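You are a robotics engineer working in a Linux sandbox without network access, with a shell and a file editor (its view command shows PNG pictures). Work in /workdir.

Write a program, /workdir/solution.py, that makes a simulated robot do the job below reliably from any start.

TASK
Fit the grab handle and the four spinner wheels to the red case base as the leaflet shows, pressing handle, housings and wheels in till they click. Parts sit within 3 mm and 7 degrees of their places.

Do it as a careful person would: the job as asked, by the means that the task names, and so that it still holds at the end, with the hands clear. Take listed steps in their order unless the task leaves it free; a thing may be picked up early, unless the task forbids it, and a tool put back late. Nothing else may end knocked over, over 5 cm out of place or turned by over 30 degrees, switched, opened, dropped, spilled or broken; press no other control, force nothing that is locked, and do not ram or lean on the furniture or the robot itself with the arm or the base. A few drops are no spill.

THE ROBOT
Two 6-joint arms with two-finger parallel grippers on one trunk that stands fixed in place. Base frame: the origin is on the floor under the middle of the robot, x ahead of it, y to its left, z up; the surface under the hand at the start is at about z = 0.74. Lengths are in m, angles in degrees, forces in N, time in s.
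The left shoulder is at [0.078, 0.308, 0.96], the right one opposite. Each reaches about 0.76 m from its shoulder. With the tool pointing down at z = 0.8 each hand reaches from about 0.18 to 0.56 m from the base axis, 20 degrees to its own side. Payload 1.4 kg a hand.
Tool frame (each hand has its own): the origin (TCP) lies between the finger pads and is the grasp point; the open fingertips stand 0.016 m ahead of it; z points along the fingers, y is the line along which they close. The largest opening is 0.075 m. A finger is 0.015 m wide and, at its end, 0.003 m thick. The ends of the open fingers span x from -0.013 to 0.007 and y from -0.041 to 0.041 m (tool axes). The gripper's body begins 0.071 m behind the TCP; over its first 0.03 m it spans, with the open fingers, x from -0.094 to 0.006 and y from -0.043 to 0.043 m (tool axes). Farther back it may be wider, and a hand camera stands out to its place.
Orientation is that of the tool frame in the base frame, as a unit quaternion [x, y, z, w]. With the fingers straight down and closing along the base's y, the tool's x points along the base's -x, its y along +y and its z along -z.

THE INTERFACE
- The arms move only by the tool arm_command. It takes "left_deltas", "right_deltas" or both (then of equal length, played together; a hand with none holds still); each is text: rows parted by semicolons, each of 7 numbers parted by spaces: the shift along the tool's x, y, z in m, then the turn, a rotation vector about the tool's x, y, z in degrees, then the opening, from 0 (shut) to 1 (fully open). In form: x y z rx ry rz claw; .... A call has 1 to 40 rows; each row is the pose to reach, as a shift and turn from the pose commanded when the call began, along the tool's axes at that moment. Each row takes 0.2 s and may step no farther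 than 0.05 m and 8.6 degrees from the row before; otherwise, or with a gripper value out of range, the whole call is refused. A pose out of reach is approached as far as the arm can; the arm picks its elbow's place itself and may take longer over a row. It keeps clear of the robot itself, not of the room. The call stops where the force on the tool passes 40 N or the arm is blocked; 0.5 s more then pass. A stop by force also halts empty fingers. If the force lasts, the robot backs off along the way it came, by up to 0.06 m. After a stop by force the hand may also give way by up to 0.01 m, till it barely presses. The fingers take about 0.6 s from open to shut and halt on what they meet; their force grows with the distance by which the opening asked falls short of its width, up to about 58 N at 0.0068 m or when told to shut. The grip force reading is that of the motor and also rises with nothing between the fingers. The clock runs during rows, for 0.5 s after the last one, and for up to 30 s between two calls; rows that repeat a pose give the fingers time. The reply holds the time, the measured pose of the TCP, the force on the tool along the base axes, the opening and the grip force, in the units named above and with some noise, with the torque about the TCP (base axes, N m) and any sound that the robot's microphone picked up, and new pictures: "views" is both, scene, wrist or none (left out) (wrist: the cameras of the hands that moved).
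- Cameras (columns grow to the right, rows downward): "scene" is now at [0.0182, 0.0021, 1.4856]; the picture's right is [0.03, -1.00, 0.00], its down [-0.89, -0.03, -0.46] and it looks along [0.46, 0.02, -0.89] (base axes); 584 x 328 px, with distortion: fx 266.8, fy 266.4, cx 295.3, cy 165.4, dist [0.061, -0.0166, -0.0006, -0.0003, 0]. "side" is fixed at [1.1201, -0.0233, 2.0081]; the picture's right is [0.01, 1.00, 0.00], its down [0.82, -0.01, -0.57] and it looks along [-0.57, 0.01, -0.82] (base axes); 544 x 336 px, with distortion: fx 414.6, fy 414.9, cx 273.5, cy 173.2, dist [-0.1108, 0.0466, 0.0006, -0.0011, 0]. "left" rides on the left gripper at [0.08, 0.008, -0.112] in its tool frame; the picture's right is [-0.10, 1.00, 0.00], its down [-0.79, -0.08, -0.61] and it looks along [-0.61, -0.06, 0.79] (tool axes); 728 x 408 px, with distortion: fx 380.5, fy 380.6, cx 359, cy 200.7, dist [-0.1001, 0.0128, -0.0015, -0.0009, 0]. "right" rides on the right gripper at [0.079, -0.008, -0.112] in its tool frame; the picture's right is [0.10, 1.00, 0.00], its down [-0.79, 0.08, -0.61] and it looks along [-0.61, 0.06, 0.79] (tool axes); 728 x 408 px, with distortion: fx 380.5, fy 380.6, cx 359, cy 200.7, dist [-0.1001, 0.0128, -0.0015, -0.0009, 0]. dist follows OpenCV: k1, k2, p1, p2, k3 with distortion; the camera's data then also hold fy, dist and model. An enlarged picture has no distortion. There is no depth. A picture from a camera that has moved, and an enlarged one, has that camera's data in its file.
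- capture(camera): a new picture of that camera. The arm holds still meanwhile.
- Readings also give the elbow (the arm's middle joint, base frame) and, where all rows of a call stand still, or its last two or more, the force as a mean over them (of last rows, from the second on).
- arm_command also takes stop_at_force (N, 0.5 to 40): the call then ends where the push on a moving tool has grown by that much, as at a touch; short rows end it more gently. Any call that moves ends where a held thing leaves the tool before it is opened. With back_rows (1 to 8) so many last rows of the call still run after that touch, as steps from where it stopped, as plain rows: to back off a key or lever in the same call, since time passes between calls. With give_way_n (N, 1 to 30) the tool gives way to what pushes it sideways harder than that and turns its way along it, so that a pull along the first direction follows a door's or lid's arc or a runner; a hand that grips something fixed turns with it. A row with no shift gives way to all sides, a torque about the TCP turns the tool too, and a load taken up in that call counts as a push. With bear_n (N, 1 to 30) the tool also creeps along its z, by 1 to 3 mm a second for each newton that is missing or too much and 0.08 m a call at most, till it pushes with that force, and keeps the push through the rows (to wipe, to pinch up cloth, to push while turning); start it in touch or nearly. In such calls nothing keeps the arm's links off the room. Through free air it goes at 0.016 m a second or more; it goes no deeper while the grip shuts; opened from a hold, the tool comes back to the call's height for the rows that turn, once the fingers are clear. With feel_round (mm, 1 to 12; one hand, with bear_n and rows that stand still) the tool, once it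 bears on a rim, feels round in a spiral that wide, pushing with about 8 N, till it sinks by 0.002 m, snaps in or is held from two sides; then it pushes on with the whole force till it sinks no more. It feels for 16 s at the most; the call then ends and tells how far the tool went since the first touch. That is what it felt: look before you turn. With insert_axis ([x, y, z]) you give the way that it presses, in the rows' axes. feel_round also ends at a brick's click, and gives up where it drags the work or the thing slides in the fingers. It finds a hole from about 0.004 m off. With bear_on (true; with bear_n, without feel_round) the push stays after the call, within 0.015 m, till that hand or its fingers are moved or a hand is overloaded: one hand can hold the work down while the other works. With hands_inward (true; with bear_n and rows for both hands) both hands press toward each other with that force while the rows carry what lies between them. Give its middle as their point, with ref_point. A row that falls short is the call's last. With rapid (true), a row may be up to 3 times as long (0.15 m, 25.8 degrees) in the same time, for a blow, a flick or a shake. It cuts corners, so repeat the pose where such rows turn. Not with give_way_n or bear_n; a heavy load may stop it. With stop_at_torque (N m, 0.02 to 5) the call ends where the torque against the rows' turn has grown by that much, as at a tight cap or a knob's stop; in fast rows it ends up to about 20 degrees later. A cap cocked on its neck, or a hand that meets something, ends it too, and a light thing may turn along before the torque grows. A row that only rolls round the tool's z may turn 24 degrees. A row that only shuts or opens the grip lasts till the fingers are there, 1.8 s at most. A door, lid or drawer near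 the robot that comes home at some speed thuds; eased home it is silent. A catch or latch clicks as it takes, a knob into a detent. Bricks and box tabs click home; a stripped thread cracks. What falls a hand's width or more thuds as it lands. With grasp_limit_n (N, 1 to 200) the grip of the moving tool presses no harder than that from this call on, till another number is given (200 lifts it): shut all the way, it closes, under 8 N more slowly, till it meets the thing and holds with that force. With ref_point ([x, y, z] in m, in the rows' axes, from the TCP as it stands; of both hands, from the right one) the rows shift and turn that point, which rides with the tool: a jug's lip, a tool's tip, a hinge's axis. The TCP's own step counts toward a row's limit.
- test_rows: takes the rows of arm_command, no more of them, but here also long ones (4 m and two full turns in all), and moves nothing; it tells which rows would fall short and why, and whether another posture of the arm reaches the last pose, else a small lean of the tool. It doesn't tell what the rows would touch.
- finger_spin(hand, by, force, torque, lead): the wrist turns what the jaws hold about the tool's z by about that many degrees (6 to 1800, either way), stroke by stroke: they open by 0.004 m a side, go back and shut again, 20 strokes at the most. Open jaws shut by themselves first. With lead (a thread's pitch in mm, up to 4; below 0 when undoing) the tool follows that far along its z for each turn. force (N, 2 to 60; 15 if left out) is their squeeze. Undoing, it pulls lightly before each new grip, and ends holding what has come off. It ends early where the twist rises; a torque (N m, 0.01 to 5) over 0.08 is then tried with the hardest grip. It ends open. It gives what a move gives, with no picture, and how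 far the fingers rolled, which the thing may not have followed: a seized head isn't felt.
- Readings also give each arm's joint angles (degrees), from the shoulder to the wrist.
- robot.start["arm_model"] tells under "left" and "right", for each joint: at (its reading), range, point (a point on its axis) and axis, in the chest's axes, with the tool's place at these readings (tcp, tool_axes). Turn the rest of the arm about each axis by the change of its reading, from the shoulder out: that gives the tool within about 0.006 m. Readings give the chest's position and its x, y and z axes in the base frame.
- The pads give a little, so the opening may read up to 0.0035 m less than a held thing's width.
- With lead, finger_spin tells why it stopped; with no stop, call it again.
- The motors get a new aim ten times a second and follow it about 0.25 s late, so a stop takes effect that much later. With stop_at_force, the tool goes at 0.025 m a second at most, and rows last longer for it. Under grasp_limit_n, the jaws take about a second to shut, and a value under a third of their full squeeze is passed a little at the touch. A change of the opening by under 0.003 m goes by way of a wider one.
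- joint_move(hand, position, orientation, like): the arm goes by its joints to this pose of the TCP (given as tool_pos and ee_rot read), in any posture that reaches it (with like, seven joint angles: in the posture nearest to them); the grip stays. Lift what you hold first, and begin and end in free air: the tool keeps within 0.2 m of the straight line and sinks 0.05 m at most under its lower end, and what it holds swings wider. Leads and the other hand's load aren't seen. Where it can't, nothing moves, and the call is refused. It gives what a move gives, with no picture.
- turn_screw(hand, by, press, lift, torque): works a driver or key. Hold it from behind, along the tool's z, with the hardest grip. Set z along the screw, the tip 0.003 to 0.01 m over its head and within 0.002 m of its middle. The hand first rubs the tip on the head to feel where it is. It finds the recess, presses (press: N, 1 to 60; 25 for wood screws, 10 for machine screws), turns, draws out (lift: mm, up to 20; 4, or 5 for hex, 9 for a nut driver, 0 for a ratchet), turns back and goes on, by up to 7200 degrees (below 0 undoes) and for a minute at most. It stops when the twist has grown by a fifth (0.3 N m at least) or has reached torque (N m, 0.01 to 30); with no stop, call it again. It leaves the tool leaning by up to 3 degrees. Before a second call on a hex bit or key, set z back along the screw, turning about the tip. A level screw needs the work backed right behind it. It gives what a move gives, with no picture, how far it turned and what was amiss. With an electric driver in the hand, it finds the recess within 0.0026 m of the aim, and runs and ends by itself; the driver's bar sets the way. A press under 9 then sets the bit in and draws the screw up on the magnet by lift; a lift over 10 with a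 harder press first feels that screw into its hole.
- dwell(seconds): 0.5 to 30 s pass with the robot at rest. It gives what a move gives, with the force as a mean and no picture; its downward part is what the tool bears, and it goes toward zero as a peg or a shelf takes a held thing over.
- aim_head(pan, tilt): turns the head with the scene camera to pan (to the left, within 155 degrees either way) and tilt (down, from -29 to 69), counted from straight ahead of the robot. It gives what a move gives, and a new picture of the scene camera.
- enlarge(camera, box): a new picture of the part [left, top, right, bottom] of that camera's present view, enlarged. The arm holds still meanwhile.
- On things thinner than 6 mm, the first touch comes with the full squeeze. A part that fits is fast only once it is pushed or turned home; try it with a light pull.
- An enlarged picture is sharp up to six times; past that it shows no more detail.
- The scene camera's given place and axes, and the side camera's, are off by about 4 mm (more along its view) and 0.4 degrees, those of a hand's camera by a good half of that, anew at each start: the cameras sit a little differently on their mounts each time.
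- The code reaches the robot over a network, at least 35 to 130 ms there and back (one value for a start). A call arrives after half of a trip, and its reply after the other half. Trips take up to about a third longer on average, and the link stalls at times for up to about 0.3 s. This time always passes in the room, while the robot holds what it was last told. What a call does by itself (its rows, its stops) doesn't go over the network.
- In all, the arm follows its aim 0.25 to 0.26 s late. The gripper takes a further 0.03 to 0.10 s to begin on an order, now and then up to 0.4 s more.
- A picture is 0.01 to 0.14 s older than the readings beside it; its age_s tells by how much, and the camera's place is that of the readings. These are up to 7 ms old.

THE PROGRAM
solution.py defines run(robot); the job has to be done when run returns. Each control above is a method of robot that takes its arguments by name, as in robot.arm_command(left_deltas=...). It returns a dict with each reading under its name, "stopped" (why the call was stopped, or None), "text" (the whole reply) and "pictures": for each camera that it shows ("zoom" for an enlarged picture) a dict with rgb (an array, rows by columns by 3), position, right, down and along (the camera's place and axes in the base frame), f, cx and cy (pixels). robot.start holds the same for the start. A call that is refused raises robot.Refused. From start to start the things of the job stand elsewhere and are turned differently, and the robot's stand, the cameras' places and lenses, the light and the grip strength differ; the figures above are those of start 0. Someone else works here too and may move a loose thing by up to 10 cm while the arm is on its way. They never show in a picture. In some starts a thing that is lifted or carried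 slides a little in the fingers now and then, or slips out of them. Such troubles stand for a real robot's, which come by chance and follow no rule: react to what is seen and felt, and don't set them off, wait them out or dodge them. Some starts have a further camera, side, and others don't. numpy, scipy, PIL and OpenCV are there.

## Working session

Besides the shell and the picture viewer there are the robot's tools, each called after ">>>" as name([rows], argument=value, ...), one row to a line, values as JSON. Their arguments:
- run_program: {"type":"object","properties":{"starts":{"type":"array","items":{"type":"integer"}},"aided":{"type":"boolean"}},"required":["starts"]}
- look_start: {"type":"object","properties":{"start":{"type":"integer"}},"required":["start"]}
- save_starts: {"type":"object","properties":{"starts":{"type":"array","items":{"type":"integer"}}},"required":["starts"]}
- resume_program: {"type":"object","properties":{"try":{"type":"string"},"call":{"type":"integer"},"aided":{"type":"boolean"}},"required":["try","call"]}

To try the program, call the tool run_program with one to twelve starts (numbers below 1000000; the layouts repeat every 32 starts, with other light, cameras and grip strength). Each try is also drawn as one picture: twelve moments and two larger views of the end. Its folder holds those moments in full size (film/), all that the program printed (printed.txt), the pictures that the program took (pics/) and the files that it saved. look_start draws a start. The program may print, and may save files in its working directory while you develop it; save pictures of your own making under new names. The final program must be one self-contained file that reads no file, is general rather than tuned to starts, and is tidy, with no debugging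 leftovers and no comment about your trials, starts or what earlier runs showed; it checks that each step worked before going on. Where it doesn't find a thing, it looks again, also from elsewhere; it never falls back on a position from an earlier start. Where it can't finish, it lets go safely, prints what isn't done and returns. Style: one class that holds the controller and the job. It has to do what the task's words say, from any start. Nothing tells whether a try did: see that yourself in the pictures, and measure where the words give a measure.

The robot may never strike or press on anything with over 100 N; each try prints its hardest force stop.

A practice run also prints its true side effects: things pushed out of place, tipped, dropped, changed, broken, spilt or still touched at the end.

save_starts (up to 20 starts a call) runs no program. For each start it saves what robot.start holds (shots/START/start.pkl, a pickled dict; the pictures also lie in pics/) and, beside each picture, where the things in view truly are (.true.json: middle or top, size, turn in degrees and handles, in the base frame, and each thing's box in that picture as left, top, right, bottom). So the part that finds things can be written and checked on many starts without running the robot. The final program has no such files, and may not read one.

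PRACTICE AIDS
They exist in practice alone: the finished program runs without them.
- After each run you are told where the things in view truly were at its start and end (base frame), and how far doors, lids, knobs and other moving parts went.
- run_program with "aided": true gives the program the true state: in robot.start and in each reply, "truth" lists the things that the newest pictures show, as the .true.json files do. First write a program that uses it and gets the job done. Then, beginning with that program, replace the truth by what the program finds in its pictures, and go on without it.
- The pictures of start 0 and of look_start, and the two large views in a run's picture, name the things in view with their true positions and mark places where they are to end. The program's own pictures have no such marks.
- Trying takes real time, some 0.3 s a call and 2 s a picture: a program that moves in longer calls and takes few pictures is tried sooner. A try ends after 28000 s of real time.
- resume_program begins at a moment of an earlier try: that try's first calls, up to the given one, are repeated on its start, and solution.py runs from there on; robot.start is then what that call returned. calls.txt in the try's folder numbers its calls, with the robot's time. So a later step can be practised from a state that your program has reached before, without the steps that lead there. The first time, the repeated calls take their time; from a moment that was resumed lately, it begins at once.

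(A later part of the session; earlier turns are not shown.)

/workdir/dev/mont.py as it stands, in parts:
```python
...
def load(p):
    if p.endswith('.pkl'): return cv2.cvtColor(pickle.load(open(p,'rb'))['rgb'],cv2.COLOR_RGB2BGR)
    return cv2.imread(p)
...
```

```bash
cd /workdir; cat dev/build.py; cat dev/brief.py
```

```text
"""dev: build.py final -> solution.py is the real program; build.py debug [module] -> solution.py is a frozen copy plus the logging subclass"""
import glob,sys
code='\n\n'.join(open(f).read().rstrip('\n')+'\n' for f in sorted(glob.glob('/workdir/src/[a-z]_*.py')))
if sys.argv[1]=='debug': code+='\n\n'+''.join(open('/workdir/dev/%s.py'%m).read() for m in ['log']+sys.argv[2:])
open('/workdir/solution.py','w').write(code); compile(code,'solution.py','exec'); print(len(code.split('\n')),'lines')
"""dev: brief.py run [starts] - one line for each move of a logged run"""
import sys,glob,re
for d in sorted(glob.glob('/workdir/runs/%s_start*'%sys.argv[1]),key=lambda d:int(d.split('start')[1])):
    if sys.argv[2:] and d.split('start')[1] not in sys.argv[2:]: continue
    out=[]
    for l in open(d+'/log.txt'):
        m=re.match(r'PLAN( RESCUE)? skew (\S+) \w+ (\w+) (\w)\w+ \((\S+) (\S+) \S+\) up (\d+) risk (\S+) tilt (\d+)',l)
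        if m: out.append('| %s%s%s %s%s r%.0f'%('R' if m[1] else '',m[3][:2],m[4],'sk%s '%m[2] if m[2]!='0' else '','(%.2f,%.2f)'%(float(m[5]),float(m[6])) if float(m[8])>8 else '',float(m[8])))
        m=re.match(r'   grip w(\d+)',l)
        if m: out.append('w'+m[1])
        m=re.match(r'STATION .*\) (\w+) (\w+) onward (\S+) tilt (\d+)',l)
        if m: out.append(('>tab' if m[1]=='table' else '>hou' if m[2]=='relay' else '>')+m[4])
        if l.startswith('CHECKED') and 'not done' not in l: out.append('ok')
        m=re.match(r'SETBACK call (\d+) \S+ (.*)',l)
        if m: out.append('!!%s %s'%(m[1],m[2][:70]))
        if l.startswith('AUDIT') or 'HEARD' in l and l.split()[1]!='snap': out.append('{%s}'%' '.join(l.split()))
        if l.startswith('END'): out.append(l.strip())
    print(d.split('/')[-1],' '.join(out).replace('  ',' '),'\n')
```

```bash
cd /workdir; grep -n "" runs/026_start20/calls.txt | sed -n 503,510p | cut -c1-400; grep -l "out of reach\|at its end" runs/02[4-7]_start*/*.txt | head -30; cat dev/log.py | head -120
```

```text
503:503 704.1 s enlarge
504:504 722.6 s arm_command
505:505 723.9 s arm_command
506:506 724.1 s enlarge
507:507 725.0 s arm_command
508:508 725.7 s arm_command
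509:509 726.5 s arm_command
510:510 727.3 s arm_command
runs/024_start11/log.txt
runs/026_start20/log.txt
runs/027_start53/log.txt
import time, pickle, traceback
np.set_printoptions(precision=1, suppress=True, linewidth=200)
K6=np.r_[[1000]*3,[57.3]*3]
LOG=open('log.txt','a',buffering=1)
def say(*a): print(*a,file=LOG)
FITS=[]; TRACE=open('trace.txt','a',buffering=1)
_fit=fit_shape
def fit_shape(view,shape,guess,cover,screens=(),passes=3):
    f=_fit(view,shape,guess,cover,screens,passes); f.count=len(edge_samples(view,shape,f.pose,screens).edge) if passes>3 else 0
    if passes>3: view.__dict__.setdefault('fits',[]).append((shape,f,screens)); FITS.append((f,guess))
    return f
def overlay(view,items):
    im=(255*(cv2.cvtColor(view.rgb,cv2.COLOR_RGB2BGR)/255.)**.7).astype(np.uint8)
    for k,(shape,T,sc) in enumerate(items):
        s=edge_samples(view,shape,T,sc,spacing=4.0,most=3000)
        if len(s.edge):
            p=np.rint(edge_lines(view,shape,T,s)[0]).astype(int); im[p[:,1],p[:,0]]=[(0,255,255),(255,255,0),(255,0,255)][k%3]
    return im
def short(T): return '(%.3f %.3f %.3f)'%tuple(T[:3,3])
def tilt_of(T): return np.arccos(np.clip(-T[2,2],-1,1))/DEG
class Logged(Assembler):
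    n=0; view=None; calls=0; t0=time.time()
    def call(s,control,**k):
        s.calls+=1; r=super().call(control,**k)
        if r.get('heard'): say('   HEARD',r['heard'],'call',s.calls)
        if r.get('stopped'): say('   STOPPED',r['stopped'],'call',s.calls)
        for l in r['text'].split('\n'):
            if not l.startswith(('left_','right_','chest','clock','head pan','heard','stopped')) and 'allow a turn' not in l and 'stops so far' not in l and control=='arm_command': say('   TEXT call',s.calls,l[:200])
        return r
    def flush(s):
        v=s.view; s.view=None
        if v is not None:
            cv2.imwrite('w%03d.jpg'%v.n,overlay(v,[(a,f.pose,c) for a,f,c in getattr(v,'fits',[])]),[1,85])
    def wrist_view(s,h):
        s.flush(); v=super().wrist_view(h); s.n+=1; v.n=s.n; v.call=s.calls; s.view=v
        say(' look w%03d call %d'%(s.n,s.calls),h,np.rint(s.joints(h)/DEG).astype(int)); return v
    def report(s,tag):
        say('   %s'%tag,' | '.join('%.2f n%d %s'%(f.support,f.count,twist_to(g,f.pose)*K6) for f,g in FITS)); FITS.clear()
    def see_base(s,v,*a):
        t0=inv(s.base())@s.tool(v.hand); r=super().see_base(v,*a); n=len(FITS); say('   base %.2f n%d %stool corr'%(FITS[-1][0].support,FITS[-1][0].count,'try%d '%n*(n>1)),twist_to(t0,inv(s.base())@s.tool(v.hand))*K6); FITS.clear(); return r
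    def see_fingers(s,v): r=super().see_fingers(v); s.report('fingers'); return r
    def see_held(s,v):
        try: return super().see_held(v)
        finally: s.report('held')
    def see_part(s,*a): r=super().see_part(*a); s.report('part'); return r
    def trim(s,h,T,p,slack,tries=4):
        c=s.calls; e=super().trim(h,T,p,slack,tries); now=s.tool(h)
        say('   trim %.1f in %d'%(e,s.calls-c),*([np.r_[apply(now,p)-apply(T,p),rotvec(now[:3,:3]@T[:3,:3].T)]*K6,'lag',(s.aim[h]-s.joints(h))/DEG,s.reading[h+'_contact_force']] if e>3 else [])); return e
    def follow(s,h,goals):
        super().follow(h,goals); print(s.calls,h[0],*np.round(np.r_[goals[-1],s.aim[h],s.joints(h),s.links(h)]/DEG,2),file=TRACE)
    def press(s,h,p,F): say('   press',F); return super().press(h,p,F)
    def off_seat(s,seat): o=super().off_seat(seat); say('   off',o*K6); return o
    def set_opening(s,h,o): super().set_opening(h,o); say('   opening %.1f -> %.1f call %d'%(o*1e3,s.reading[h+'_width']*1e3,s.calls))
    def survey(s):
        s.flush(); t=time.process_time(); v=super().survey(); s.n+=1
        say('SURVEY s%03d call %d clock %.0f real %.0f cpu %.0f (+%.1f)'%(s.n,s.calls,s.reading['clock'],time.time()-s.t0,time.process_time(),time.process_time()-t),'missing',[k.name for k in PARTS+STANDS+[LEAFLET] for _ in range(s.missing(k))],
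            ' '.join('%s%.2f'%(i.kind.name.split()[-1][:2],i.quality) for i in s.things if i.seat is None))
        cv2.imwrite('s%03d.jpg'%s.n,overlay(v,[(i.kind.shape,inv(v.pose)@s.place(i),()) for i in s.things]),[1,85])
        s.dump(); return v
    def dump(s):
        d=dict(vars(s)); [d.pop(k,0) for k in ('robot','view','reading','troubles')]
        pack=lambda i: {**vars(i),'kind':i.kind.name}
        d['things']=[pack(i) for i in s.things]; d['room']={**vars(s.room),'field':None,'clutter':np.uint8(s.room.clutter*100+.5)}
        d['held']=s.held and {**vars(s.held),'item':pack(s.held.item)}; d.pop('truth',0); d['maps']={}
        import gzip; pickle.dump(d,gzip.open('state%04d.pk'%s.calls,'wb',1))
    def plan(s,kind):
        t=time.process_time(); p=super().plan(kind)
        return s.tell(p,t,'PLAN')
    def plan_rescue(s): t=time.process_time(); return s.tell(super().plan_rescue(),t,'PLAN RESCUE')
    def tell(s,p,t,tag):
        if p and p.action==s.push: say(tag,'skew 77 %s %s %s up 0 risk %.1f tilt %.0f'%(p.item.kind.name,p.hand,short(p.item.pose),p.risk,tilt_of(p.stance)),'shift',p.shift*1e3)
        elif p: kind=p.item.kind; say(tag,'skew %.0f'%(p.skew/DEG if p.action==s.carry else 99),'%s %s %s up %.0f risk %.1f tilt %.0f cpu %.1f'%(kind.name,p.hand,short(s.place(p.item)),np.arccos(np.clip(s.place(p.item)[2,2],-1,1))/DEG,p.risk,tilt_of(s.place(p.item)@p.grip),time.process_time()-t))
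        return p
    def choose_grip(s,plan,T):
        g,w,o=super().choose_grip(plan,T); say('   grip w%.1f open %.1f tilt %.0f'%(w*1e3,o*1e3,tilt_of(T@g)),g[:3,3]*1e3); return g,w,o
    def choose_station(s,st):
        c=super().choose_station(st)
        if c: say('STATION',short(c[0].pose),'table' if c[0].seat is None else 'seat','final' if c[0].final else 'relay','onward %.1f tilt %.0f call %d'%(c[0].onward,tilt_of(c[0].pose@c[1]@inv(s.held.grip)),s.calls))
        return c
    def settle(s,seat,sw): item=s.held.item; super().settle(seat,sw); say('CHECKED',item.kind.name,'done' if s.fitted(item) else 'not done','swivel %.1f'%(s.swivel_of(item)/DEG),s.clicks)
    def audit(s,v):
        b=[(id(i),i.kind.name) for i in s.seated()]; sw=s.swivels.copy(); super().audit(v); a=[(id(i),i.kind.name) for i in s.seated()]
        if a!=b or (sw!=s.swivels).any(): say('AUDIT lost',[x[1] for x in b if x not in a],'gained',[x[1] for x in a if x not in b],(s.swivels-sw)/DEG)
    def search_in(s,v,p,k): r=super().search_in(v,p,k); say('   ANEW',k.name,[(short(i.pose),round(i.quality,2)) for i in s.things if i.kind is k and i.seat is None]); return r
    def face_label(s): say('LABEL %.2f'%s.label,'yaw %.0f'%(np.arctan2(s.base()[1,0],s.base()[0,0])/DEG)); super().face_label()
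    def recover(s):
        tb=traceback.format_exc().strip(); say('SETBACK call',s.calls,tb.split('\n')[-1],'' if 'RuntimeError' in tb else '\n'+tb); s.flush(); super().recover()
    def finish(s): super().finish(); s.flush(); say('END clock %.0f real %.0f cpu %.0f'%(s.reading['clock'],time.time()-s.t0,time.process_time()))
def run(robot): Logged(robot).run()
```

```bash
cd /workdir; cat src/a_geometry.py src/f_planning.py
```

```text
"""Fits the grab handle and the four spinner wheels to the red case base.

The head camera surveys the table, a planner picks hand, grip and, where one grip won't do, a place to set the
part down between, and the hand's camera guides each grip and each fit. A filter learns the arms' errors on the way.

Poses are 4 x 4 matrices in m; a twist is a shift and a rotation vector in a pose's own axes.
Shapes are drawn up in mm. The base's x runs along its long side, its label faces -y.
"""
from contextlib import suppress
from functools import partial
from itertools import product
from types import SimpleNamespace as Record

import cv2
import numpy as np
from numpy.linalg import inv, norm
from scipy.ndimage import gaussian_filter1d
from scipy.spatial.transform import Rotation

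MM, DEG = 0.001, np.pi / 180
TABLE_Z = 0.74
X_AXIS, Y_AXIS, Z_AXIS = np.eye(3)


# ---------------------------------------------------------------- poses

def about(axis, angle):
    c, s, i, j = np.cos(angle), np.sin(angle), (axis + 1) % 3, (axis + 2) % 3
    R = np.zeros(np.shape(angle) + (3, 3))
    R[..., axis, axis], R[..., i, i], R[..., j, j], R[..., j, i], R[..., i, j] = 1, c, c, s, -s
    return R


rx, ry, rz = (partial(about, axis) for axis in range(3))


def turn(vector):
    return cv2.Rodrigues(np.array(vector, float))[0]


def rotvec(R):
    return Rotation.from_matrix(R).as_rotvec()


def aligning(a, b):
    """The least turn that takes direction a to direction b."""
    return Rotation.align_vectors([b], [a])[0].as_matrix()


def pose(R=np.eye(3), p=(0, 0, 0)):
    T = np.zeros(np.broadcast_shapes(np.shape(R)[:-2], np.shape(p)[:-1]) + (4, 4))
    T[..., :3, :3], T[..., :3, 3], T[..., 3, 3] = R, p, 1
    return T


def apply(T, points):
    return points @ T[..., :3, :3].swapaxes(-1, -2) + (T[:3, 3] if T.ndim == 2 else T[:, None, :3, 3])


def nudge(T, twist):
    return T @ pose(turn(twist[3:]), twist[:3])


def twist_to(A, B):
    D = inv(A) @ B
    return np.concatenate([D[..., :3, 3], rotvec(D[..., :3, :3])], axis=-1)


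def shifted(T, shift):
    return pose(p=shift) @ T


def raised(T, height):
    return shifted(T, (0, 0, height))


def backed(T, distance):
    return T @ pose(p=(0, 0, -distance))


def turned_about(T, point, yaw):
    """A pose turned about the upright through a point."""
    return pose(rz(yaw), point) @ pose(p=-point) @ T


def yaw_between(A, B):
    return rotvec(B[:3, :3] @ A[:3, :3].T)[2]


def unit(v):
    return v / np.maximum(norm(v, axis=-1, keepdims=True), 1e-12)


def ramp(x, zero, one):
    return np.clip((x - zero) / (one - zero), 0, 1)


def spread(shift, angle, frame=np.eye(4)):
    """Covariance of a twist whose parts scatter so much in the axes of a frame."""
    R = frame[:3, :3]
    carry = np.block([[R, np.cross(frame[:3, 3], R.T).T], [np.zeros((3, 3)), R]])
    return carry @ np.diag(np.r_[np.ones(3) * shift, np.ones(3) * angle] ** 2) @ carry.T


def level_spread(T, shift, height, tilt, yaw):
    """Covariance of the twist of a thing at T that scatters so much along and off the table."""
    return spread((shift, shift, height), (tilt, tilt, yaw), pose(T[:3, :3].T))


# ---------------------------------------------------------------- the arms

SIDE = {'left': 1.0, 'right': -1.0}
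UPPER_ARM, FOREARM, FOREARM_BEND = 0.264, float(np.hypot(0.245, 0.06)), float(np.arctan2(0.06, 0.245))
JOINT_RANGE = np.radians([[-148, 148], [-88, 118], [14, 175], [-88, 88], [-88, 88], [-118, 118]])
STRETCHED = 26 * DEG
FLANGE = pose([[0, 0, 1], [0, 1, 0], [-1, 0, 0]], (0.1663, 0, -0.044))


def arm_chain(hand, q):
    """The tool's pose, and the places and axes of the six joints."""
    R1 = rz(q[..., 0])
    R2 = R1 @ ry(q[..., 1])
    R3 = R2 @ ry(q[..., 2] - np.pi / 2)
    R4 = R3 @ ry(q[..., 3])
    R6 = R4 @ rz(q[..., 4]) @ rx(q[..., 5])
    links = np.broadcast_arrays((0.06, 0.3 * SIDE[hand], 0.96), 0.02 * R1[..., 0], UPPER_ARM * R2[..., 2],
                                R3 @ (0.245, 0, 0.06), 0.074 * R4[..., 0], 0)
    places = np.cumsum(links, axis=0)
    axes = np.array([R1[..., 2], R1[..., 1], R1[..., 1], R1[..., 1], R4[..., 2], R6[..., 0]])
    return pose(R6, places[5]) @ FLANGE, places, axes


def tool_pose(hand, q):
    return arm_chain(hand, q)[0]


def jacobian(hand, q, point):
    """Shift of a point of the tool, and the tool's turn, for each joint (robot's axes)."""
    T, places, axes = arm_chain(hand, q)
    return np.c_[np.cross(axes, apply(T, point) - places), axes].T


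def joints_for(hand, T):
    """Joint angles that give a tool pose, their ranges aside; where it is too far, the arm stretches toward it."""
    wrist = T @ inv(FLANGE)
    x, y, z = np.moveaxis(wrist[..., :3, 3] - (0.06, 0.3 * SIDE[hand], 0.96), -1, 0)
    swing = np.arctan2(y, x)
    M = rz(-swing) @ wrist[..., :3, :3]
    pitch = np.arctan2(-M[..., 2, 0], M[..., 0, 0])
    out, up = np.hypot(x, y) - 0.02 - 0.074 * np.cos(pitch), z + 0.074 * np.sin(pitch)
    fold = (out ** 2 + up ** 2 - UPPER_ARM ** 2 - FOREARM ** 2) / (2 * UPPER_ARM * FOREARM)
    bend = np.arccos(np.clip(fold, -1, np.cos(STRETCHED - FOREARM_BEND)))
    shoulder = np.arctan2(out, up) - np.arctan2(FOREARM * np.sin(bend), UPPER_ARM + FOREARM * np.cos(bend))
    elbow = bend + FOREARM_BEND
    return np.stack([swing, shoulder, elbow, pitch - shoulder - elbow + np.pi / 2,
                     np.arcsin(np.clip(M[..., 1, 0], -1, 1)), np.arctan2(-M[..., 1, 2], M[..., 1, 1])], axis=-1)


def joint_room(q):
    """How far the joint nearest to the end of its range is from it; below 0 for angles the arm can't take."""
    return np.minimum(q - JOINT_RANGE[:, 0], JOINT_RANGE[:, 1] - q).min(axis=-1)


def straight_line(A, B, pace):
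    twist = twist_to(A, B)
    count = int(max(norm(twist[:3]) / pace, norm(twist[3:]) / (6 * DEG))) + 1
    return np.array([nudge(A, twist * k / count) for k in range(1, count + 1)])


def joint_line(hand, start, end, pace):
    """Joint angles from start to end, in steps that shift the tool by pace at most and turn it by 7 degrees."""
    poses = tool_pose(hand, np.linspace(start, end, 13))
    steps = norm(twist_to(poses[:-1], poses[1:]).reshape(-1, 2, 3), axis=2) / (pace, 7 * DEG)
    return np.linspace(start, end, int(12 * steps.max()) + 2)[1:]


def paced(hand, start, aims, pace=0.046):
    return np.vstack([joint_line(hand, a, b, pace) for a, b in zip([start, *aims], aims)])
# ---------------------------------------------------------------- room for the hand

CELL = 2.5 * MM
MAP_CORNER, MAP_CELLS = np.array([0.1, -0.75]), np.array([330, 600])
MAP_PLACES = np.dstack([MAP_CORNER + CELL * (np.dstack(np.indices(MAP_CELLS)) + 0.5), np.full(MAP_CELLS, TABLE_Z)])
LEVELS = np.r_[np.arange(0, 56), np.arange(56, 160, 5)]
BACK_OFF, HOVER = 0.025, 0.05
PARKED = {hand: np.radians([45 * side, -35, 135, 40, 0, 0]) for hand, side in SIDE.items()}


def hand_points(side):
    """Rows of place, radius and the way that the point goes with the opening; for the fingers and for the body."""
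    depths, back, front, thick = np.transpose(FINGER)
    rungs = np.r_[16, 12, np.arange(6.6, -50, -7)]
    rim = [(np.interp(z, depths, edge), z) for edge in (back, front) for z in rungs] + [(1.5, 16)]
    fingers = [(x, way * (1 + share * (np.interp(z, depths, thick) + LEAST_PLAY / MM - 1)), z, 0, way)
               for (x, z), share, way in product(rim, (0, 0.5, 1), (1, -1))]
    across = np.linspace(-94, 8, 7)
    rail = [(x, y, z, 0, 0) for x, y, z in product(across, np.linspace(-43, 43, 6), (-71, -101))
            if z == -71 or abs(y) == 43 or x in (-94, 8)]
    slides = [(x + 3, way * y, -58, 0, way) for x, y, way in product(across, (4, 30), (1, -1))]
    camera = [(x, side * y, z, 0, 0) for x, y, z in product((74, 89, 104), (-6, 22), (-138, -122, -106))]
    round_parts = [(x, 8 * side, -128, 10, 0) for x in (10, 30, 50)] + [(-44, 0, z, 31, 0) for z in (-110, -135)]
    return [np.array(rows) * (MM, MM, MM, MM, 1) for rows in (fingers, rail + slides + camera + round_parts)]


HAND_POINTS = {hand: hand_points(side) for hand, side in SIDE.items()}
GRIPPER_BODY = np.array(list(product((-94, 6), (-43, 43), (-71, -101)))) * MM
LINE_OF_SIGHT = np.linspace((25, 0, -20), (70, 0, -95), 7) * MM


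def hand_spheres(hand, q, widths, root=np.eye(4)):
    """Where the fingers' points are, where the spheres of hand and forearm are, and their radii."""
    T, places, axes = arm_chain(hand, q)
    T = root @ T
    half_opening = (widths / 2 * T[:, :3, 1].T).T[:, None]
    fingers, body = (apply(T, rows[:, :3]) + half_opening * rows[:, 4:] for rows in HAND_POINTS[hand])
    arm = np.stack([places[4], places[4] + 0.072 * axes[4], *np.linspace(places[3], places[2], 5)], axis=1)
    return fingers, np.hstack([body, apply(root, arm)]), np.r_[HAND_POINTS[hand][1][:, 3], 0.042, 0.04, [0.048] * 5]


def cells_of(points):
    return tuple(np.moveaxis(np.clip(((points[..., :2] - MAP_CORNER) / CELL).astype(int), 0, MAP_CELLS - 1), -1, 0))


def arm_mask(view, hand, q):
    """The pixels of a view that an arm may cover."""
    fingers, spheres, radii = hand_spheres(hand, q[None], np.array([FULL_OPENING]))
    T, places, _ = arm_chain(hand, q)
    body = spheres[0, radii < 0.04]
    ahead = apply(inv(T), body)[:, 0] > 0.009
    cube = 0.04 * np.array(list(product((-1, 1), repeat=3)))
    limbs = [np.vstack([a + cube, b + cube]) for a, b in zip(places[1:], places[2:])]
    outlines = [pixels_of(view, points) for points in (fingers[0], body[ahead], body[~ahead], *limbs)]
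    return widened(filled(outlines, view.size), 25)


def table_map(view):
    """Which cells are table, and heights that are safe to assume for what a survey hasn't accounted for."""
    pixels = np.rint(pixels_of(view, MAP_PLACES)).astype(int)
    column, row = np.moveaxis(np.clip(pixels, 0, view.size - 1), -1, 0)
    table = view.table[row, column] & (pixels[..., 0] == column) & (pixels[..., 1] == row)
    strange = opened(~view.shown & ~view.veiled & ~widened(~view.table, 25), 11)
    before_table = np.maximum.accumulate(table[::-1], axis=0)[::-1]
    heights = np.where(before_table, 0.1 * (table & strange[row, column]), 0.39)
    heights[np.all(np.abs(MAP_PLACES[..., :2]) < PLATE_CORNER[:2] + 10 * MM, axis=2)] = PLATE_CORNER[2] - TABLE_Z
    return table, np.float32(heights)


def relief(heights, things):
    """A map of heights over the table with things (kind and pose) added."""
    heights = heights.copy()
    for kind, T in things:
        points = apply(T, kind.points)
        np.maximum.at(heights, cells_of(points), points[:, 2] - TABLE_Z)
    return cv2.morphologyEx(heights, cv2.MORPH_CLOSE, np.ones((3, 3), np.uint8))


def distance_field(heights):
    """For each level over each cell, the distance to the nearest thing that stands on the table."""
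    field = np.empty((len(LEVELS), *MAP_CELLS), np.float32)
    across, up = np.full(MAP_CELLS, 999, np.float32), np.zeros(MAP_CELLS, np.float32)
    for k, (level, step) in enumerate(zip(LEVELS, np.diff(LEVELS, prepend=0))):
        flat = np.minimum(cv2.distanceTransform(np.uint8(heights <= (level + 0.1) * CELL), cv2.DIST_L2, 3), 999)
        up += step
        slant = cv2.magnitude(across, up)
        nearer = flat <= slant
        np.copyto(across, flat, where=nearer)
        np.copyto(up, 0, where=nearer)
        field[k] = np.minimum(flat, slant) * CELL
    return field


def clearance(field, points):
    level = np.searchsorted(LEVELS, np.maximum(points[..., 2] - TABLE_Z, 0) / CELL, 'right') - 1
    return field[(level, *cells_of(points))]


def posture(room, hand, T):
    return joints_for(hand, inv(room.roots[hand]) @ T)


def hand_room(room, hand, q, widths):
    """The fingers' clearances, their height over the table, and the least clearance of all else."""
    fingers, spheres, radii = hand_spheres(hand, q, widths, room.roots[hand])
    body = np.minimum(clearance(room.field, spheres), spheres[..., 2] - TABLE_Z) - radii
    return clearance(room.field, fingers), fingers[..., 2].min(axis=1) - TABLE_Z, body.min(axis=1)


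def plate_gap(room, hand, q):
    """How far the robot takes the gripper's body to be from its mounting plate. It won't go nearer than 30 mm."""
    corners = apply(tool_pose(hand, q - room.offsets[hand]), GRIPPER_BODY)
    return norm(np.maximum(np.abs(corners) - PLATE_CORNER, 0), axis=2).min(axis=1)


def stance_risks(room, hand, poses, widths):
    """How risky it is to bring the tool to each pose and away again; infinite where it can't be done."""
    risks = np.full(len(poses), np.inf)
    tilt = np.arccos(np.clip(-poses[:, 2, 2], -1, 1))
    upright = np.flatnonzero((tilt < 80 * DEG) & (poses[:, 1, 3] * SIDE[hand] > -0.27) & (widths <= WIDEST_GRIP))
    for use in np.array_split(upright, len(upright) // 4000 + 1):
        back = backed(poses[use], BACK_OFF)
        q = posture(room, hand, np.array([poses[use], back, raised(poses[use], 0.035), raised(back, HOVER)]))
        slack = np.minimum(joint_room(q), 85 * DEG - np.abs(q[..., 4])).min(axis=0)
        elbow = q[:3, :, 2].min(axis=0)
        gap = plate_gap(room, hand, q[0])
        keep = (slack > 7 * DEG) & (elbow > STRETCHED + 2 * DEG) & (gap > 30 * MM)
        use, slack, elbow, gap, q = use[keep], slack[keep], elbow[keep], gap[keep], q[:, keep]
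        fingers, height, body = hand_room(room, hand, q[0], widths[use])
        fingers_back, _, body_back = hand_room(room, hand, q[1], widths[use])
        fingers, body = np.minimum(fingers, fingers_back), np.minimum(body, body_back)
        touching = np.sum(fingers == 0, axis=1)
        outlook = clearance(room.field, apply(poses[use], LINE_OF_SIGHT)).min(axis=1)
        risk = (5 * ramp(fingers.min(axis=1), 8 * MM, 0) ** 2 + 1.5 * touching + 8 * ramp(height, 4 * MM, -4 * MM) ** 2
                + 8 * ramp(body, 16 * MM, 0) ** 2 + 6 * ramp(gap, 38 * MM, 30 * MM) + 3 * ramp(outlook, 8 * MM, 0)
                + 5 * ramp(slack, 20 * DEG, 4 * DEG) ** 2 + 10 * ramp(elbow, 62 * DEG, STRETCHED) ** 2
                + (tilt[use] / (45 * DEG)) ** 2 + 8 * ramp(tilt[use], 57 * DEG, 80 * DEG))
        for mishap in room.mishaps:
            risk += 4 * np.exp(-np.sum(((poses[use] - mishap)[:, :3] / (0.6, 0.6, 0.6, 0.03)) ** 2, axis=(1, 2)))
        risks[use] = np.where((touching < 9) & (height > -4 * MM) & (body > 2 * MM), risk, np.inf)
    return risks


def route(room, hand, start, goal, width, load):
    """Postures from start to goal: the shortest way by the joints that keeps hand and load (points) well clear."""
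    best, least = None, np.inf
    for first, last, detour in product((0, 0.04, 0.09, 0.16), (0, 0.04, 0.09, 0.16), (False, True)):
        stops = posture(room, hand, np.array([start, raised(start, first), raised(goal, last), goal]))
        stops = np.clip(np.insert(stops, 2, PARKED[hand], axis=0) if detour else stops, *JOINT_RANGE.T)
        q = paced(hand, stops[0], stops[np.r_[False, norm(np.diff(stops[:-1], axis=0), axis=1) > 1e-6, True]], 0.04)
        fine = paced(hand, stops[0], q, 0.015)
        fingers, height, body = hand_room(room, hand, fine, np.full(len(fine), width))
        carried = apply(room.roots[hand] @ tool_pose(hand, fine), load)
        carried = np.minimum(clearance(room.field, carried), carried[..., 2] - TABLE_Z)
        gaps = np.min([fingers.min(axis=1), height, body, carried.min(axis=1)], axis=0)
        cost = len(q) + 20 * np.sum(ramp(gaps, 0.035, 0) ** 3)
        if cost < least and gaps.min() >= min(4 * MM, gaps[0], gaps[-1]):
            best, least = q, cost
    return best


def table_margin(table):
    return cv2.distanceTransform(np.uint8(table), cv2.DIST_L2, 3) * CELL


def free_spots(room, count=12):
    """Places on the table, well apart, with room to set a part down."""
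    x, y, _ = MAP_PLACES.T.swapaxes(1, 2)
    gap = np.minimum(room.field[0], table_margin(room.table)) * ((x > 0.23) & (x < 0.6) & (np.abs(y) < 0.48))
    merit = np.where(gap > 0.042, np.minimum(gap, 0.075) - 0.04 * np.hypot(x - 0.36, y), 0)
    spots = []
    while len(spots) < count and merit.max() > 0:
        spot = MAP_PLACES[np.unravel_index(merit.argmax(), merit.shape)]
        merit[np.hypot(x - spot[0], y - spot[1]) < 0.1] = 0
        spots.append(spot)
    return np.reshape(spots, (-1, 3))


def free_shifts(room, kind, T, count=20):
    """Shifts by which a part can slide toward open table without meeting anything or nearing the edge."""
    points = apply(T, kind.points[::25])
    steps = rz(AROUND)[:, None, :, 0] * np.arange(0, 0.245, 0.01)[:, None]
    middles = points.mean(axis=0) + steps
    touching = np.mean(clearance(room.field, points + steps[:, :, None]) < 2 * MM, axis=2)
    margin = table_margin(room.table)[cells_of(middles)]
    free = (touching < touching[0, 0] + 0.02) & (margin > min(margin[0, 0], 0.045) - 4 * MM)
    ends = np.minimum.accumulate(free, axis=1) & (np.arange(free.shape[1]) % 4 == 3)
    remoteness = np.hypot(middles[..., 0] - 0.4, middles[..., 1] / 2)
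    merit = np.minimum(room.field[0][cells_of(middles)], 0.08) - 0.1 * remoteness
    return steps[ends][np.argsort(-merit[ends])[:count]]


# ---------------------------------------------------------------- choosing grips and stations

RELAY_RISK, PUSH_RISK, FAIR_RISK, HIGH_RISK = 3.0, 5.0, 6.0, 12.0
NO_PLAN = Record(risk=np.inf, way_in=np.inf)
MOST_SWIVEL = 35 * DEG
SKEWS = np.radians([20, -20, 35, -35, 50, -50, 62, -62])
FINGERTIPS, PUSH_OPENING = np.array([1.5, 0, 16]) * MM, 14 * MM
LEANS = np.array([rz(way) @ ry(tilt * DEG) @ rz(roll) @ ry(np.pi)
                  for tilt in (0, 15, 30, 45, 57) for way in AROUND[::2 if tilt else 24] for roll in AROUND])


def risk_of(plan):
    return plan.risk


def weigh(room, hands, stations, grips):
    """The risk for each pose of a part, each hand and each grip."""
    poses, widths = (stations[:, None] @ grips.poses).reshape(-1, 4, 4), np.tile(grips.widths, len(stations))
    return np.stack([stance_risks(room, hand, poses, widths).reshape(len(stations), -1) for hand in hands], axis=1)


def least_risks(room, kind, poses):
    """The least risk of taking up a part, for each of some poses."""
    return np.min(weigh(room, SIDE, poses, kind.grips) + kind.grips.risks, axis=(1, 2))


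def centre_of(kind, T):
    return apply(T, kind.points.mean(axis=0))


def pushing_stances(kind, T, way):
    """Tool poses with the fingertips just over the table and just behind a part that is to be pushed along a way."""
    points, rows = apply(T, kind.points), HAND_POINTS['left'][0]
    fingers = apply(pose(LEANS), rows[:, :3] + PUSH_OPENING / 2 * rows[:, 4:] * Y_AXIS - FINGERTIPS)
    height = points[:, 2].min() + 4 * MM - fingers[..., 2].min(axis=1)
    front = np.where(fingers[..., 2] + height[:, None] < points[:, 2].max(), fingers @ way, 0).max(axis=1)
    behind = np.min((points - centre_of(kind, T)) @ way) - front - 6 * MM
    tips = centre_of(kind, T) * (1, 1, 0) + np.outer(behind, way) + np.outer(height, Z_AXIS)
    return pose(LEANS, tips - LEANS @ FINGERTIPS)


def hovering(stance):
    """Where the tool waits over a stance; lower if the camera is underneath, so that the part stays in its view."""
    return raised(backed(stance, BACK_OFF), HOVER * (1 + 0.5 * min(stance[2, 0], 0)))


def askew(poses, widths, skew):
    """Tool poses turned about the upright through their pads, and the widths to open for.

    Fingers that shut from there turn the part on the table, till they hold it as the grip was meant to.
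    """
    wider = (widths + 22 * MM * np.abs(np.sin(skew))) / np.cos(skew)
    return turned_about(poses, (poses @ PADS)[..., :3, 3], skew), wider


def by_sort(risks, grips):
    return np.minimum.reduceat(risks, np.flatnonzero(np.diff(grips.sorts, prepend=-1)), axis=-1)


def plan_ahead(room, grips, stations):
    """Fills in the risk that is still to come once a part rests at each station.

    Gives, for each hand and grip, the risk to come once the part is held that way.
    """
    risks = by_sort(weigh(room, SIDE, np.array([station.pose for station in stations]), grips), grips)
    final = np.array([station.final for station in stations])
    toll = np.array([station.toll for station in stations])
    onward = np.where(final, toll, np.inf)
    for _ in range(4):
        held = (risks + onward[:, None, None]).min(axis=0)
        onward = toll + np.where(final, 0, (risks + by_sort(grips.risks, grips) + held).min(axis=(1, 2)))
    for station, risk in zip(stations, onward):
        station.onward = risk
    return held[:, grips.sorts]


def table_stations(kind, spots):
    """Ways to set a part down between two grips."""
    return [Record(pose=shifted(rest, spot), seat=None, final=False, toll=RELAY_RISK + 1.5 * min(k, 2))
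            for k, rests in enumerate(kind.rests[:3]) for rest in rests[::2] for spot in spots]
```

```bash
cd /workdir; for r in 024_start11 026_start20 027_start53; do echo == $r; grep -n -B6 -A6 "out of reach\|at its end" runs/$r/log.txt | cut -c1-260 | head -60; done; grep -h "TEXT call" runs/02[4-7]_start*/log.txt | sed 's/[0-9.]\+/N/g' | sort | uniq -c | sort -rn | head
```

```text
== 024_start11
187-PLAN skew 0 swivel housing right (0.205 -0.015 0.749) up 0 risk 8.4 tilt 30 cpu 1.7
188- look w048 call 216 right [ 41  17 133  18  27  96]
189-   part 0.70 n301 [ 6.5 14.7  4.1 -0.6  0.4  0.8]
190-   grip w54.0 open 68.0 tilt 30 [-16.5   0.   11.8]
191- look w049 call 218 right [ 42  25 138   5  27  97]
192-   part 0.70 n387 [-1.1  1.8  0.8  0.   0.1 -0.2]
193:   TEXT call 219 right hand out of reach, approached as far as the arm can: row 3 (row 3: the arm would meet the robot's body; short by 0.008 m and 0.0 degrees)
194-   trim 8.5 in 0 [ 5.5 -6.7  9.4 -0.4  0.  -0.2] lag [ 2.   3.4  0.5 -4.2 -0.2  2.2] [1.6, 0.7, 0.2]
195-SETBACK call 219 RuntimeError: can't get at the swivel housing
196-   opening 75.8 -> 74.8 call 221
197-SURVEY s050 call 231 clock 337 real 482 cpu 143 (+1.6) missing [] ba0.48 le0.73 st0.68 st0.56 ho0.58 wh0.43 wh0.39 wh0.42 fo0.45 fo0.46 fo0.40 fo0.50 wh0.47
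198-PLAN skew 0 swivel housing right (0.205 -0.015 0.749) up 0 risk 12.4 tilt 30 cpu 2.1
199- look w051 call 233 right [ 40  17 133  18  28  95]
200-   part 0.69 n304 [ 5.3 14.3  4.1 -0.6  0.4  0.5]
201-   grip w54.0 open 68.0 tilt 30 [-16.5   0.   11.8]
202- look w052 call 235 right [ 41  24 139   5  27  96]
203-   part 0.70 n387 [0.2 2.5 0.9 0.1 0.2 0.1]
204:   TEXT call 236 right hand out of reach, approached as far as the arm can: row 2 (row 2: the arm would meet the robot's body; short by 0.004 m and 0.0 degrees)
205-   trim 14.4 in 0 [  5.  -11.1  17.8  -0.5   0.5  -0.2] lag [ 3.   5.5  0.1 -6.9 -0.5  3.2] [0.3, -0.6, 0.0]
206-SETBACK call 236 RuntimeError: can't get at the swivel housing
207-   opening 76.0 -> 74.7 call 238
208-SURVEY s053 call 248 clock 359 real 502 cpu 148 (+1.9) missing [] ba0.50 le0.73 st0.68 st0.56 ho0.58 wh0.44 wh0.40 wh0.42 fo0.46 fo0.43 fo0.40 fo0.50 wh0.48
209-PLAN skew 0 swivel housing left (0.205 -0.015 0.749) up 0 risk 14.0 tilt 15 cpu 2.1
210- look w054 call 250 left [-51  25 111  44 -16 -91]
--
221-PLAN skew 0 swivel housing right (0.205 -0.015 0.749) up 0 risk 16.4 tilt 30 cpu 1.6
222- look w057 call 274 right [ 40  17 133  18  28  95]
223-   part 0.70 n303 [ 4.8 14.6  4.  -0.8  0.5  0.7]
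224-   grip w54.0 open 68.0 tilt 30 [-16.5   0.   11.8]
225- look w058 call 276 right [ 41  24 139   6  27  96]
226-   part 0.70 n384 [1.  2.3 1.  0.1 0.  0.1]
227:   TEXT call 277 right hand out of reach, approached as far as the arm can: row 2 (row 2: the arm would meet the robot's body; short by 0.004 m and 0.0 degrees)
228-   trim 14.6 in 0 [  5.9 -11.1  17.8  -0.5   0.6  -0. ] lag [ 3.1  5.3  0.6 -7.2 -0.5  3.6] [0.7, -0.8, 1.2]
229-SETBACK call 277 RuntimeError: can't get at the swivel housing
230-   opening 76.0 -> 74.9 call 279
231-SURVEY s059 call 289 clock 408 real 549 cpu 157 (+1.9) missing [] ba0.49 le0.73 st0.68 st0.56 ho0.58 wh0.44 wh0.40 wh0.42 fo0.44 fo0.45 fo0.40 fo0.50 wh0.49
232-PLAN skew 0 swivel housing left (0.205 -0.015 0.749) up 0 risk 18.1 tilt 15 cpu 41.4
233- look w060 call 291 left [-51  24 113  43 -16 -91]
--
244-PLAN skew 0 swivel housing right (0.205 -0.015 0.749) up 0 risk 20.4 tilt 30 cpu 41.3
245- look w063 call 315 right [ 40  17 133  18  28  95]
246-   part 0.70 n299 [ 4.6 14.2  3.7 -0.8  0.4  0.6]
247-   grip w54.0 open 68.0 tilt 30 [-16.5   0.   11.8]
248- look w064 call 317 right [ 41  25 139   5  27  96]
249-   part 0.70 n390 [ 0.9  2.8  1.6  0.2 -0.   0.1]
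250:   TEXT call 318 right hand out of reach, approached as far as the arm can: row 2 (row 2: the arm would meet the robot's body; short by 0.009 m and 0.0 degrees)
251-   trim 13.1 in 0 [ 5.3 -9.7 16.3 -0.4  0.3  0.1] lag [ 2.7  4.9  0.7 -6.5 -0.4  3.2] [0.8, 0.1, 1.3]
252-SETBACK call 318 RuntimeError: can't get at the swivel housing
253-   opening 75.8 -> 74.9 call 320
254-SURVEY s065 call 330 clock 511 real 722 cpu 246 (+2.0) missing [] ba0.48 le0.73 st0.68 st0.56 ho0.58 wh0.44 wh0.40 fo0.44 fo0.45 fo0.40 fo0.50 wh0.48 wh0.43
255-PLAN skew 77 swivel housing left (0.205 -0.015 0.749) up 0 risk 14.4 tilt 30 shift [ 18.1 -67.6   0. ]
256- look w066 call 333 left [-54  41  89  68 -25  37]
--
270-   opening 75.6 -> 75.2 call 357
271-SURVEY s070 call 367 clock 586 real 828 cpu 292 (+2.1) missing [] ba0.49 le0.73 st0.67 st0.56 ho0.63 wh0.44 wh0.40 fo0.44 fo0.44 fo0.39 fo0.50 wh0.47 wh0.42
272-PLAN skew 0 swivel housing right (0.219 -0.077 0.749) up 1 risk 8.2 tilt 16 cpu 0.3
273- look w071 call 369 right [ 40   4 139  24  13  99]
274-   part 0.69 n323 [ 3.  14.1  4.3  0.2  0.5  0.5]
275-   grip w54.0 open 68.0 tilt 15 [-2.8 -0.  14.6]
276:   TEXT call 370 right hand out of reach, approached as far as the arm can: row 2 (row 2: the arm would meet the robot's body; short by 0.006 m and 0.0 degrees)
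== 026_start20
487-   trim 1.1 in 0
488-   trim 1.0 in 1
489-   opening 0.0 -> 8.4 call 500
490- look w120 call 503 right [ 16  19 137  38  27 106]
491-   held 0.46 n297 [ 0.4  0.6 -0.7  0.3  0.3  0.7] | 0.46 n298 [ 0.2  0.3 -0.3 -0.5  0.   0.1] | 0.46 n298 [ 0.2  0.3 -0.3 -0.5  0.   0.1] | 0.46 n298 [ 0.2  0.3 -0.3 -0.5  0.   0.1]
492-STATION (0.261 -0.287 0.754) table relay onward 7.8 tilt 27 call 503
493:   TEXT call 505 right hand out of reach, approached as far as the arm can: row 4 (row 4: joint 4 at its end (1 is at the shoulder); short by 0.01 m and 7.0 degrees)
494- look w121 call 506 right [ 25  12 106  87  -9 -53]
495-   held 0.48 n298 [ 0.2 -0.2  0.1  0.  -0.1 -0.2]
496:   TEXT call 507 right hand out of reach, approached as far as the arm can: row 1 (row 1: joint 4 at its end (1 is at the shoulder); short by 0.034 m and 1.0 degrees)
497:   TEXT call 508 right hand out of reach, approached as far as the arm can: row 1 (row 1: joint 4 at its end (1 is at the shoulder); short by 0.023 m and 0.0 degrees)
498-   trim 62.3 in 1 [-11.7   1.8 186.5   0.2  -2.3  -6.5] lag [  0.8  12.4  30.2 -41.   -2.   -6.4] [3.7, 1.6, 0.6]
499-SETBACK call 508 RuntimeError: can't get down to the table 
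500:   TEXT call 509 right hand out of reach, approached as far as the arm can: row 1 (row 1: joint 4 at its end (1 is at the shoulder); short by 0.013 m and 1.0 degrees)
501:   TEXT call 510 right hand out of reach, approached as far as the arm can: row 1 (row 1: joint 4 at its end (1 is at the shoulder); short by 0.01 m and 1.0 degrees)
502-SURVEY s122 call 518 clock 732 real 983 cpu 209 (+2.4) missing [] ba0.50 le0.78 st0.67 st0.65 wh0.46 wh0.46 wh0.42 wh0.48
503- look w123 call 519 right [-12  19 104  59   1 -12]
504-   held 0.48 n299 [-0.1  0.  -0.   0.2  0.2 -0.1]
505-STATION (0.267 -0.289 0.754) table relay onward 7.9 tilt 26 call 519
506- look w124 call 521 right [ 15  37 110  61  -3 -42]
507-   held 0.50 n299 [ 0.  -0.4  0.2 -0.3 -0.   0.1]
== 027_start53
438-CHECKED wheel fork done swivel 0.5 [1 1 1 1 1]
439-SURVEY s107 call 440 clock 603 real 970 cpu 169 (+2.5) missing [] ba0.52 le0.76 st0.66 st0.62 wh0.47 wh0.44 wh0.43 wh0.42
440-PLAN skew 0 twin wheel left (0.227 -0.217 0.765) up 2 risk 5.9 tilt 28 cpu 0.6
441- look w108 call 442 left [-71  51  66  36  -9  17]
442-   part 0.47 n452 [-1.4 -3.6 -0.2  8.  -0.3 -0. ]
443-   grip w38.6 open 52.6 tilt 35 [-0.  0.  0.]
444:   TEXT call 443 left hand out of reach, approached as far as the arm can: row 4 (row 4: the arm would meet the robot's body; short by 0.009 m and 1.0 degrees)
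445- look w109 call 444 left [-70  49  82  16 -11  16]
446-   part 0.48 n496 [ 4.1  1.8  0.1 -2.   0.3  0.5]
447-   trim 6.6 in 0 [ 6.   2.4  7.5 -0.1 -0.1  0.7] lag [-0.8  1.7 -0.5 -1.4  0.3 -0.3] [-3.0, 5.3, 1.5]
448-SETBACK call 445 RuntimeError: can't get at the twin wheel 
449-   opening 61.3 -> 61.0 call 447
450-SURVEY s110 call 457 clock 629 real 1003 cpu 173 (+2.5) missing [] ba0.52 le0.77 st0.66 st0.62 wh0.46 wh0.43 wh0.43 wh0.42
      9    TEXT call N right hand out of reach, approached as far as the arm can: row N (row N: the arm would meet the robot's body; short by N m and N degrees)
      5    TEXT call N right hand out of reach, approached as far as the arm can: row N (row N: joint N at its end (N is at the shoulder); short by N m and N degrees)
      1    TEXT call N left hand out of reach, approached as far as the arm can: row N (row N: the arm would meet the robot's body; short by N m and N degrees)
```

```bash
cd /workdir; python3 - <<'E'
import pickle,glob,numpy as np
s=pickle.load(open('shots/0/start.pkl','rb'))
for j in s['arm_model']['right']['joints'] if 'joints' in s['arm_model']['right'] else [s['arm_model']['right']]: print(j)
A=[]
for f in glob.glob('runs/02[4-7]_start*/trace.txt'):
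    for l in open(f):
        p=l.split(); A.append([float(x) for x in p[2:]])
A=np.array(A); print(A.shape)
print('aim',A[:,6:12].min(0),A[:,6:12].max(0)); print('read',A[:,12:18].min(0),A[:,12:18].max(0))
E
grep "^50[0-9] " runs/026_start20/trace.txt; ls runs/026_start20 | grep -v "jpg\|pk$"; cat dev/resume.sh; cat dev/resume.py 2>/dev/null | head -60
```

```text
{'at': [10.94, 6.24, 0.0, 93.96, 79.41, 89.48, 10.92], 'range': [[-148.0, 173.0], [-88.0, 118.0], [0.0, 0.0], [2.0, 175.0], [-88.0, 88.0], [2.0, 178.0], [-118.0, 118.0]], 'point': [[0.06, -0.3, -0.0409], [0.0796, -0.2962, 0.0], [0.0796, -0.2962, 0.0], [0.1078, -0.2907, 0.2624], [0.355, -0.2429, 0.2781], [0.3942, -0.2354, 0.2044], [0.3556, -0.2425, 0.1688]], 'axis': [[0.0, 0.0, 1.0], [-0.1898, 0.9818, 0.0], [0.0, 0.0, 0.0], [-0.1898, 0.9818, 0.0], [-0.1898, 0.9818, 0.0], [-0.9818, -0.1898, -0.0068], [0.005, 0.0102, -0.9999]], 'slides': [False, False, False, False, False, False, False], 'tcp': [0.3123, -0.2412, 0.0376], 'tool_axes': [[-1.0, -0.0004, -0.005], [-0.0004, 0.9999, 0.0102], [0.005, 0.0102, -0.9999]]}
(7653, 24)
aim [ -73.55  -44.24   25.18  -56.7   -74.69 -111.76] [ 72.75  80.37 160.53  88.67  70.62 113.57]
read [ -73.19  -44.23   24.9   -56.31  -74.01 -111.3 ] [ 72.69  79.19 159.91  89.09  69.89 113.31]
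501 r 15.91 23.97 137.92 31.75 26.55 105.54 16.23 23.34 137.15 32.39 27.06 105.85 16.09 24.03 137.7 31.94 26.63 105.69 16.02 24.03 137.69 31.93 26.58 105.66
502 r 15.88 18.75 136.84 38.14 26.54 105.52 15.6 18.11 136.06 38.73 27.06 105.03 15.78 18.83 136.66 37.95 26.57 105.51 15.86 18.83 136.66 37.95 26.52 105.55
505 r 25.38 30.3 121.72 53.89 -11.05 -59.45 25.69 30.82 122.03 53.5 -10.56 -59.01 24.93 12.19 105.56 87.08 -9.49 -53.3 24.83 12.19 105.56 87.09 -9.44 -53.26
507 r 25.44 35.43 122.64 47.57 -11.11 -59.36 25.88 35.95 122.95 47.18 -11.34 -59.85 24.93 12.21 105.53 87.11 -9.47 -53.29 24.84 12.21 105.53 87.11 -9.41 -53.25
508 r 25.39 22.75 136.86 46.59 -11.31 -59.31 25.86 23.27 137.17 46.21 -11.54 -59.8 25.11 10.91 106.98 87.17 -9.49 -53.4 25.02 10.92 106.99 87.17 -9.44 -53.36
calls.txt
film
film.png
log.txt
pics
printed.txt
solution.py
trace.txt
#!/bin/sh
# resume.sh run_start call [moves] : solution.py goes on from that dumped survey
cat > /workdir/dev/resume.py <<X
import gzip
class Resumed(Logged):
    def prepare(s): pass
def run(robot):
    global MOST_MOVES
    MOST_MOVES=${3:-69}+1
    s=Resumed(robot); d=pickle.load(gzip.open('/workdir/runs/$1/state%04d.pk'%$2)); KN={k.name:k for k in PARTS+STANDS+[BASE,LEAFLET]}
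    room=s.room; vars(s).update(d); un=lambda i: Record(**{**i,'kind':KN[i['kind']]})
    s.things=[un(i) for i in d['things']]; s.room=Record(**{**vars(room),**d['room'],'clutter':np.float32(d['room']['clutter'])/100})
    if d['held']: s.held=Record(**{**d['held'],'item':un(d['held']['item'])})
    s.map_room(); s.run()
X
python3 /workdir/dev/build.py debug resume
import gzip
class Resumed(Logged):
    def prepare(s): pass
def run(robot):
    global MOST_MOVES
    MOST_MOVES=4+1
    s=Resumed(robot); d=pickle.load(gzip.open('/workdir/runs/023_start15/state%04d.pk'%79)); KN={k.name:k for k in PARTS+STANDS+[BASE,LEAFLET]}
    room=s.room; vars(s).update(d); un=lambda i: Record(**{**i,'kind':KN[i['kind']]})
    s.things=[un(i) for i in d['things']]; s.room=Record(**{**vars(room),**d['room'],'clutter':np.float32(d['room']['clutter'])/100})
    if d['held']: s.held=Record(**{**d['held'],'item':un(d['held']['item'])})
    s.map_room(); s.run()
```

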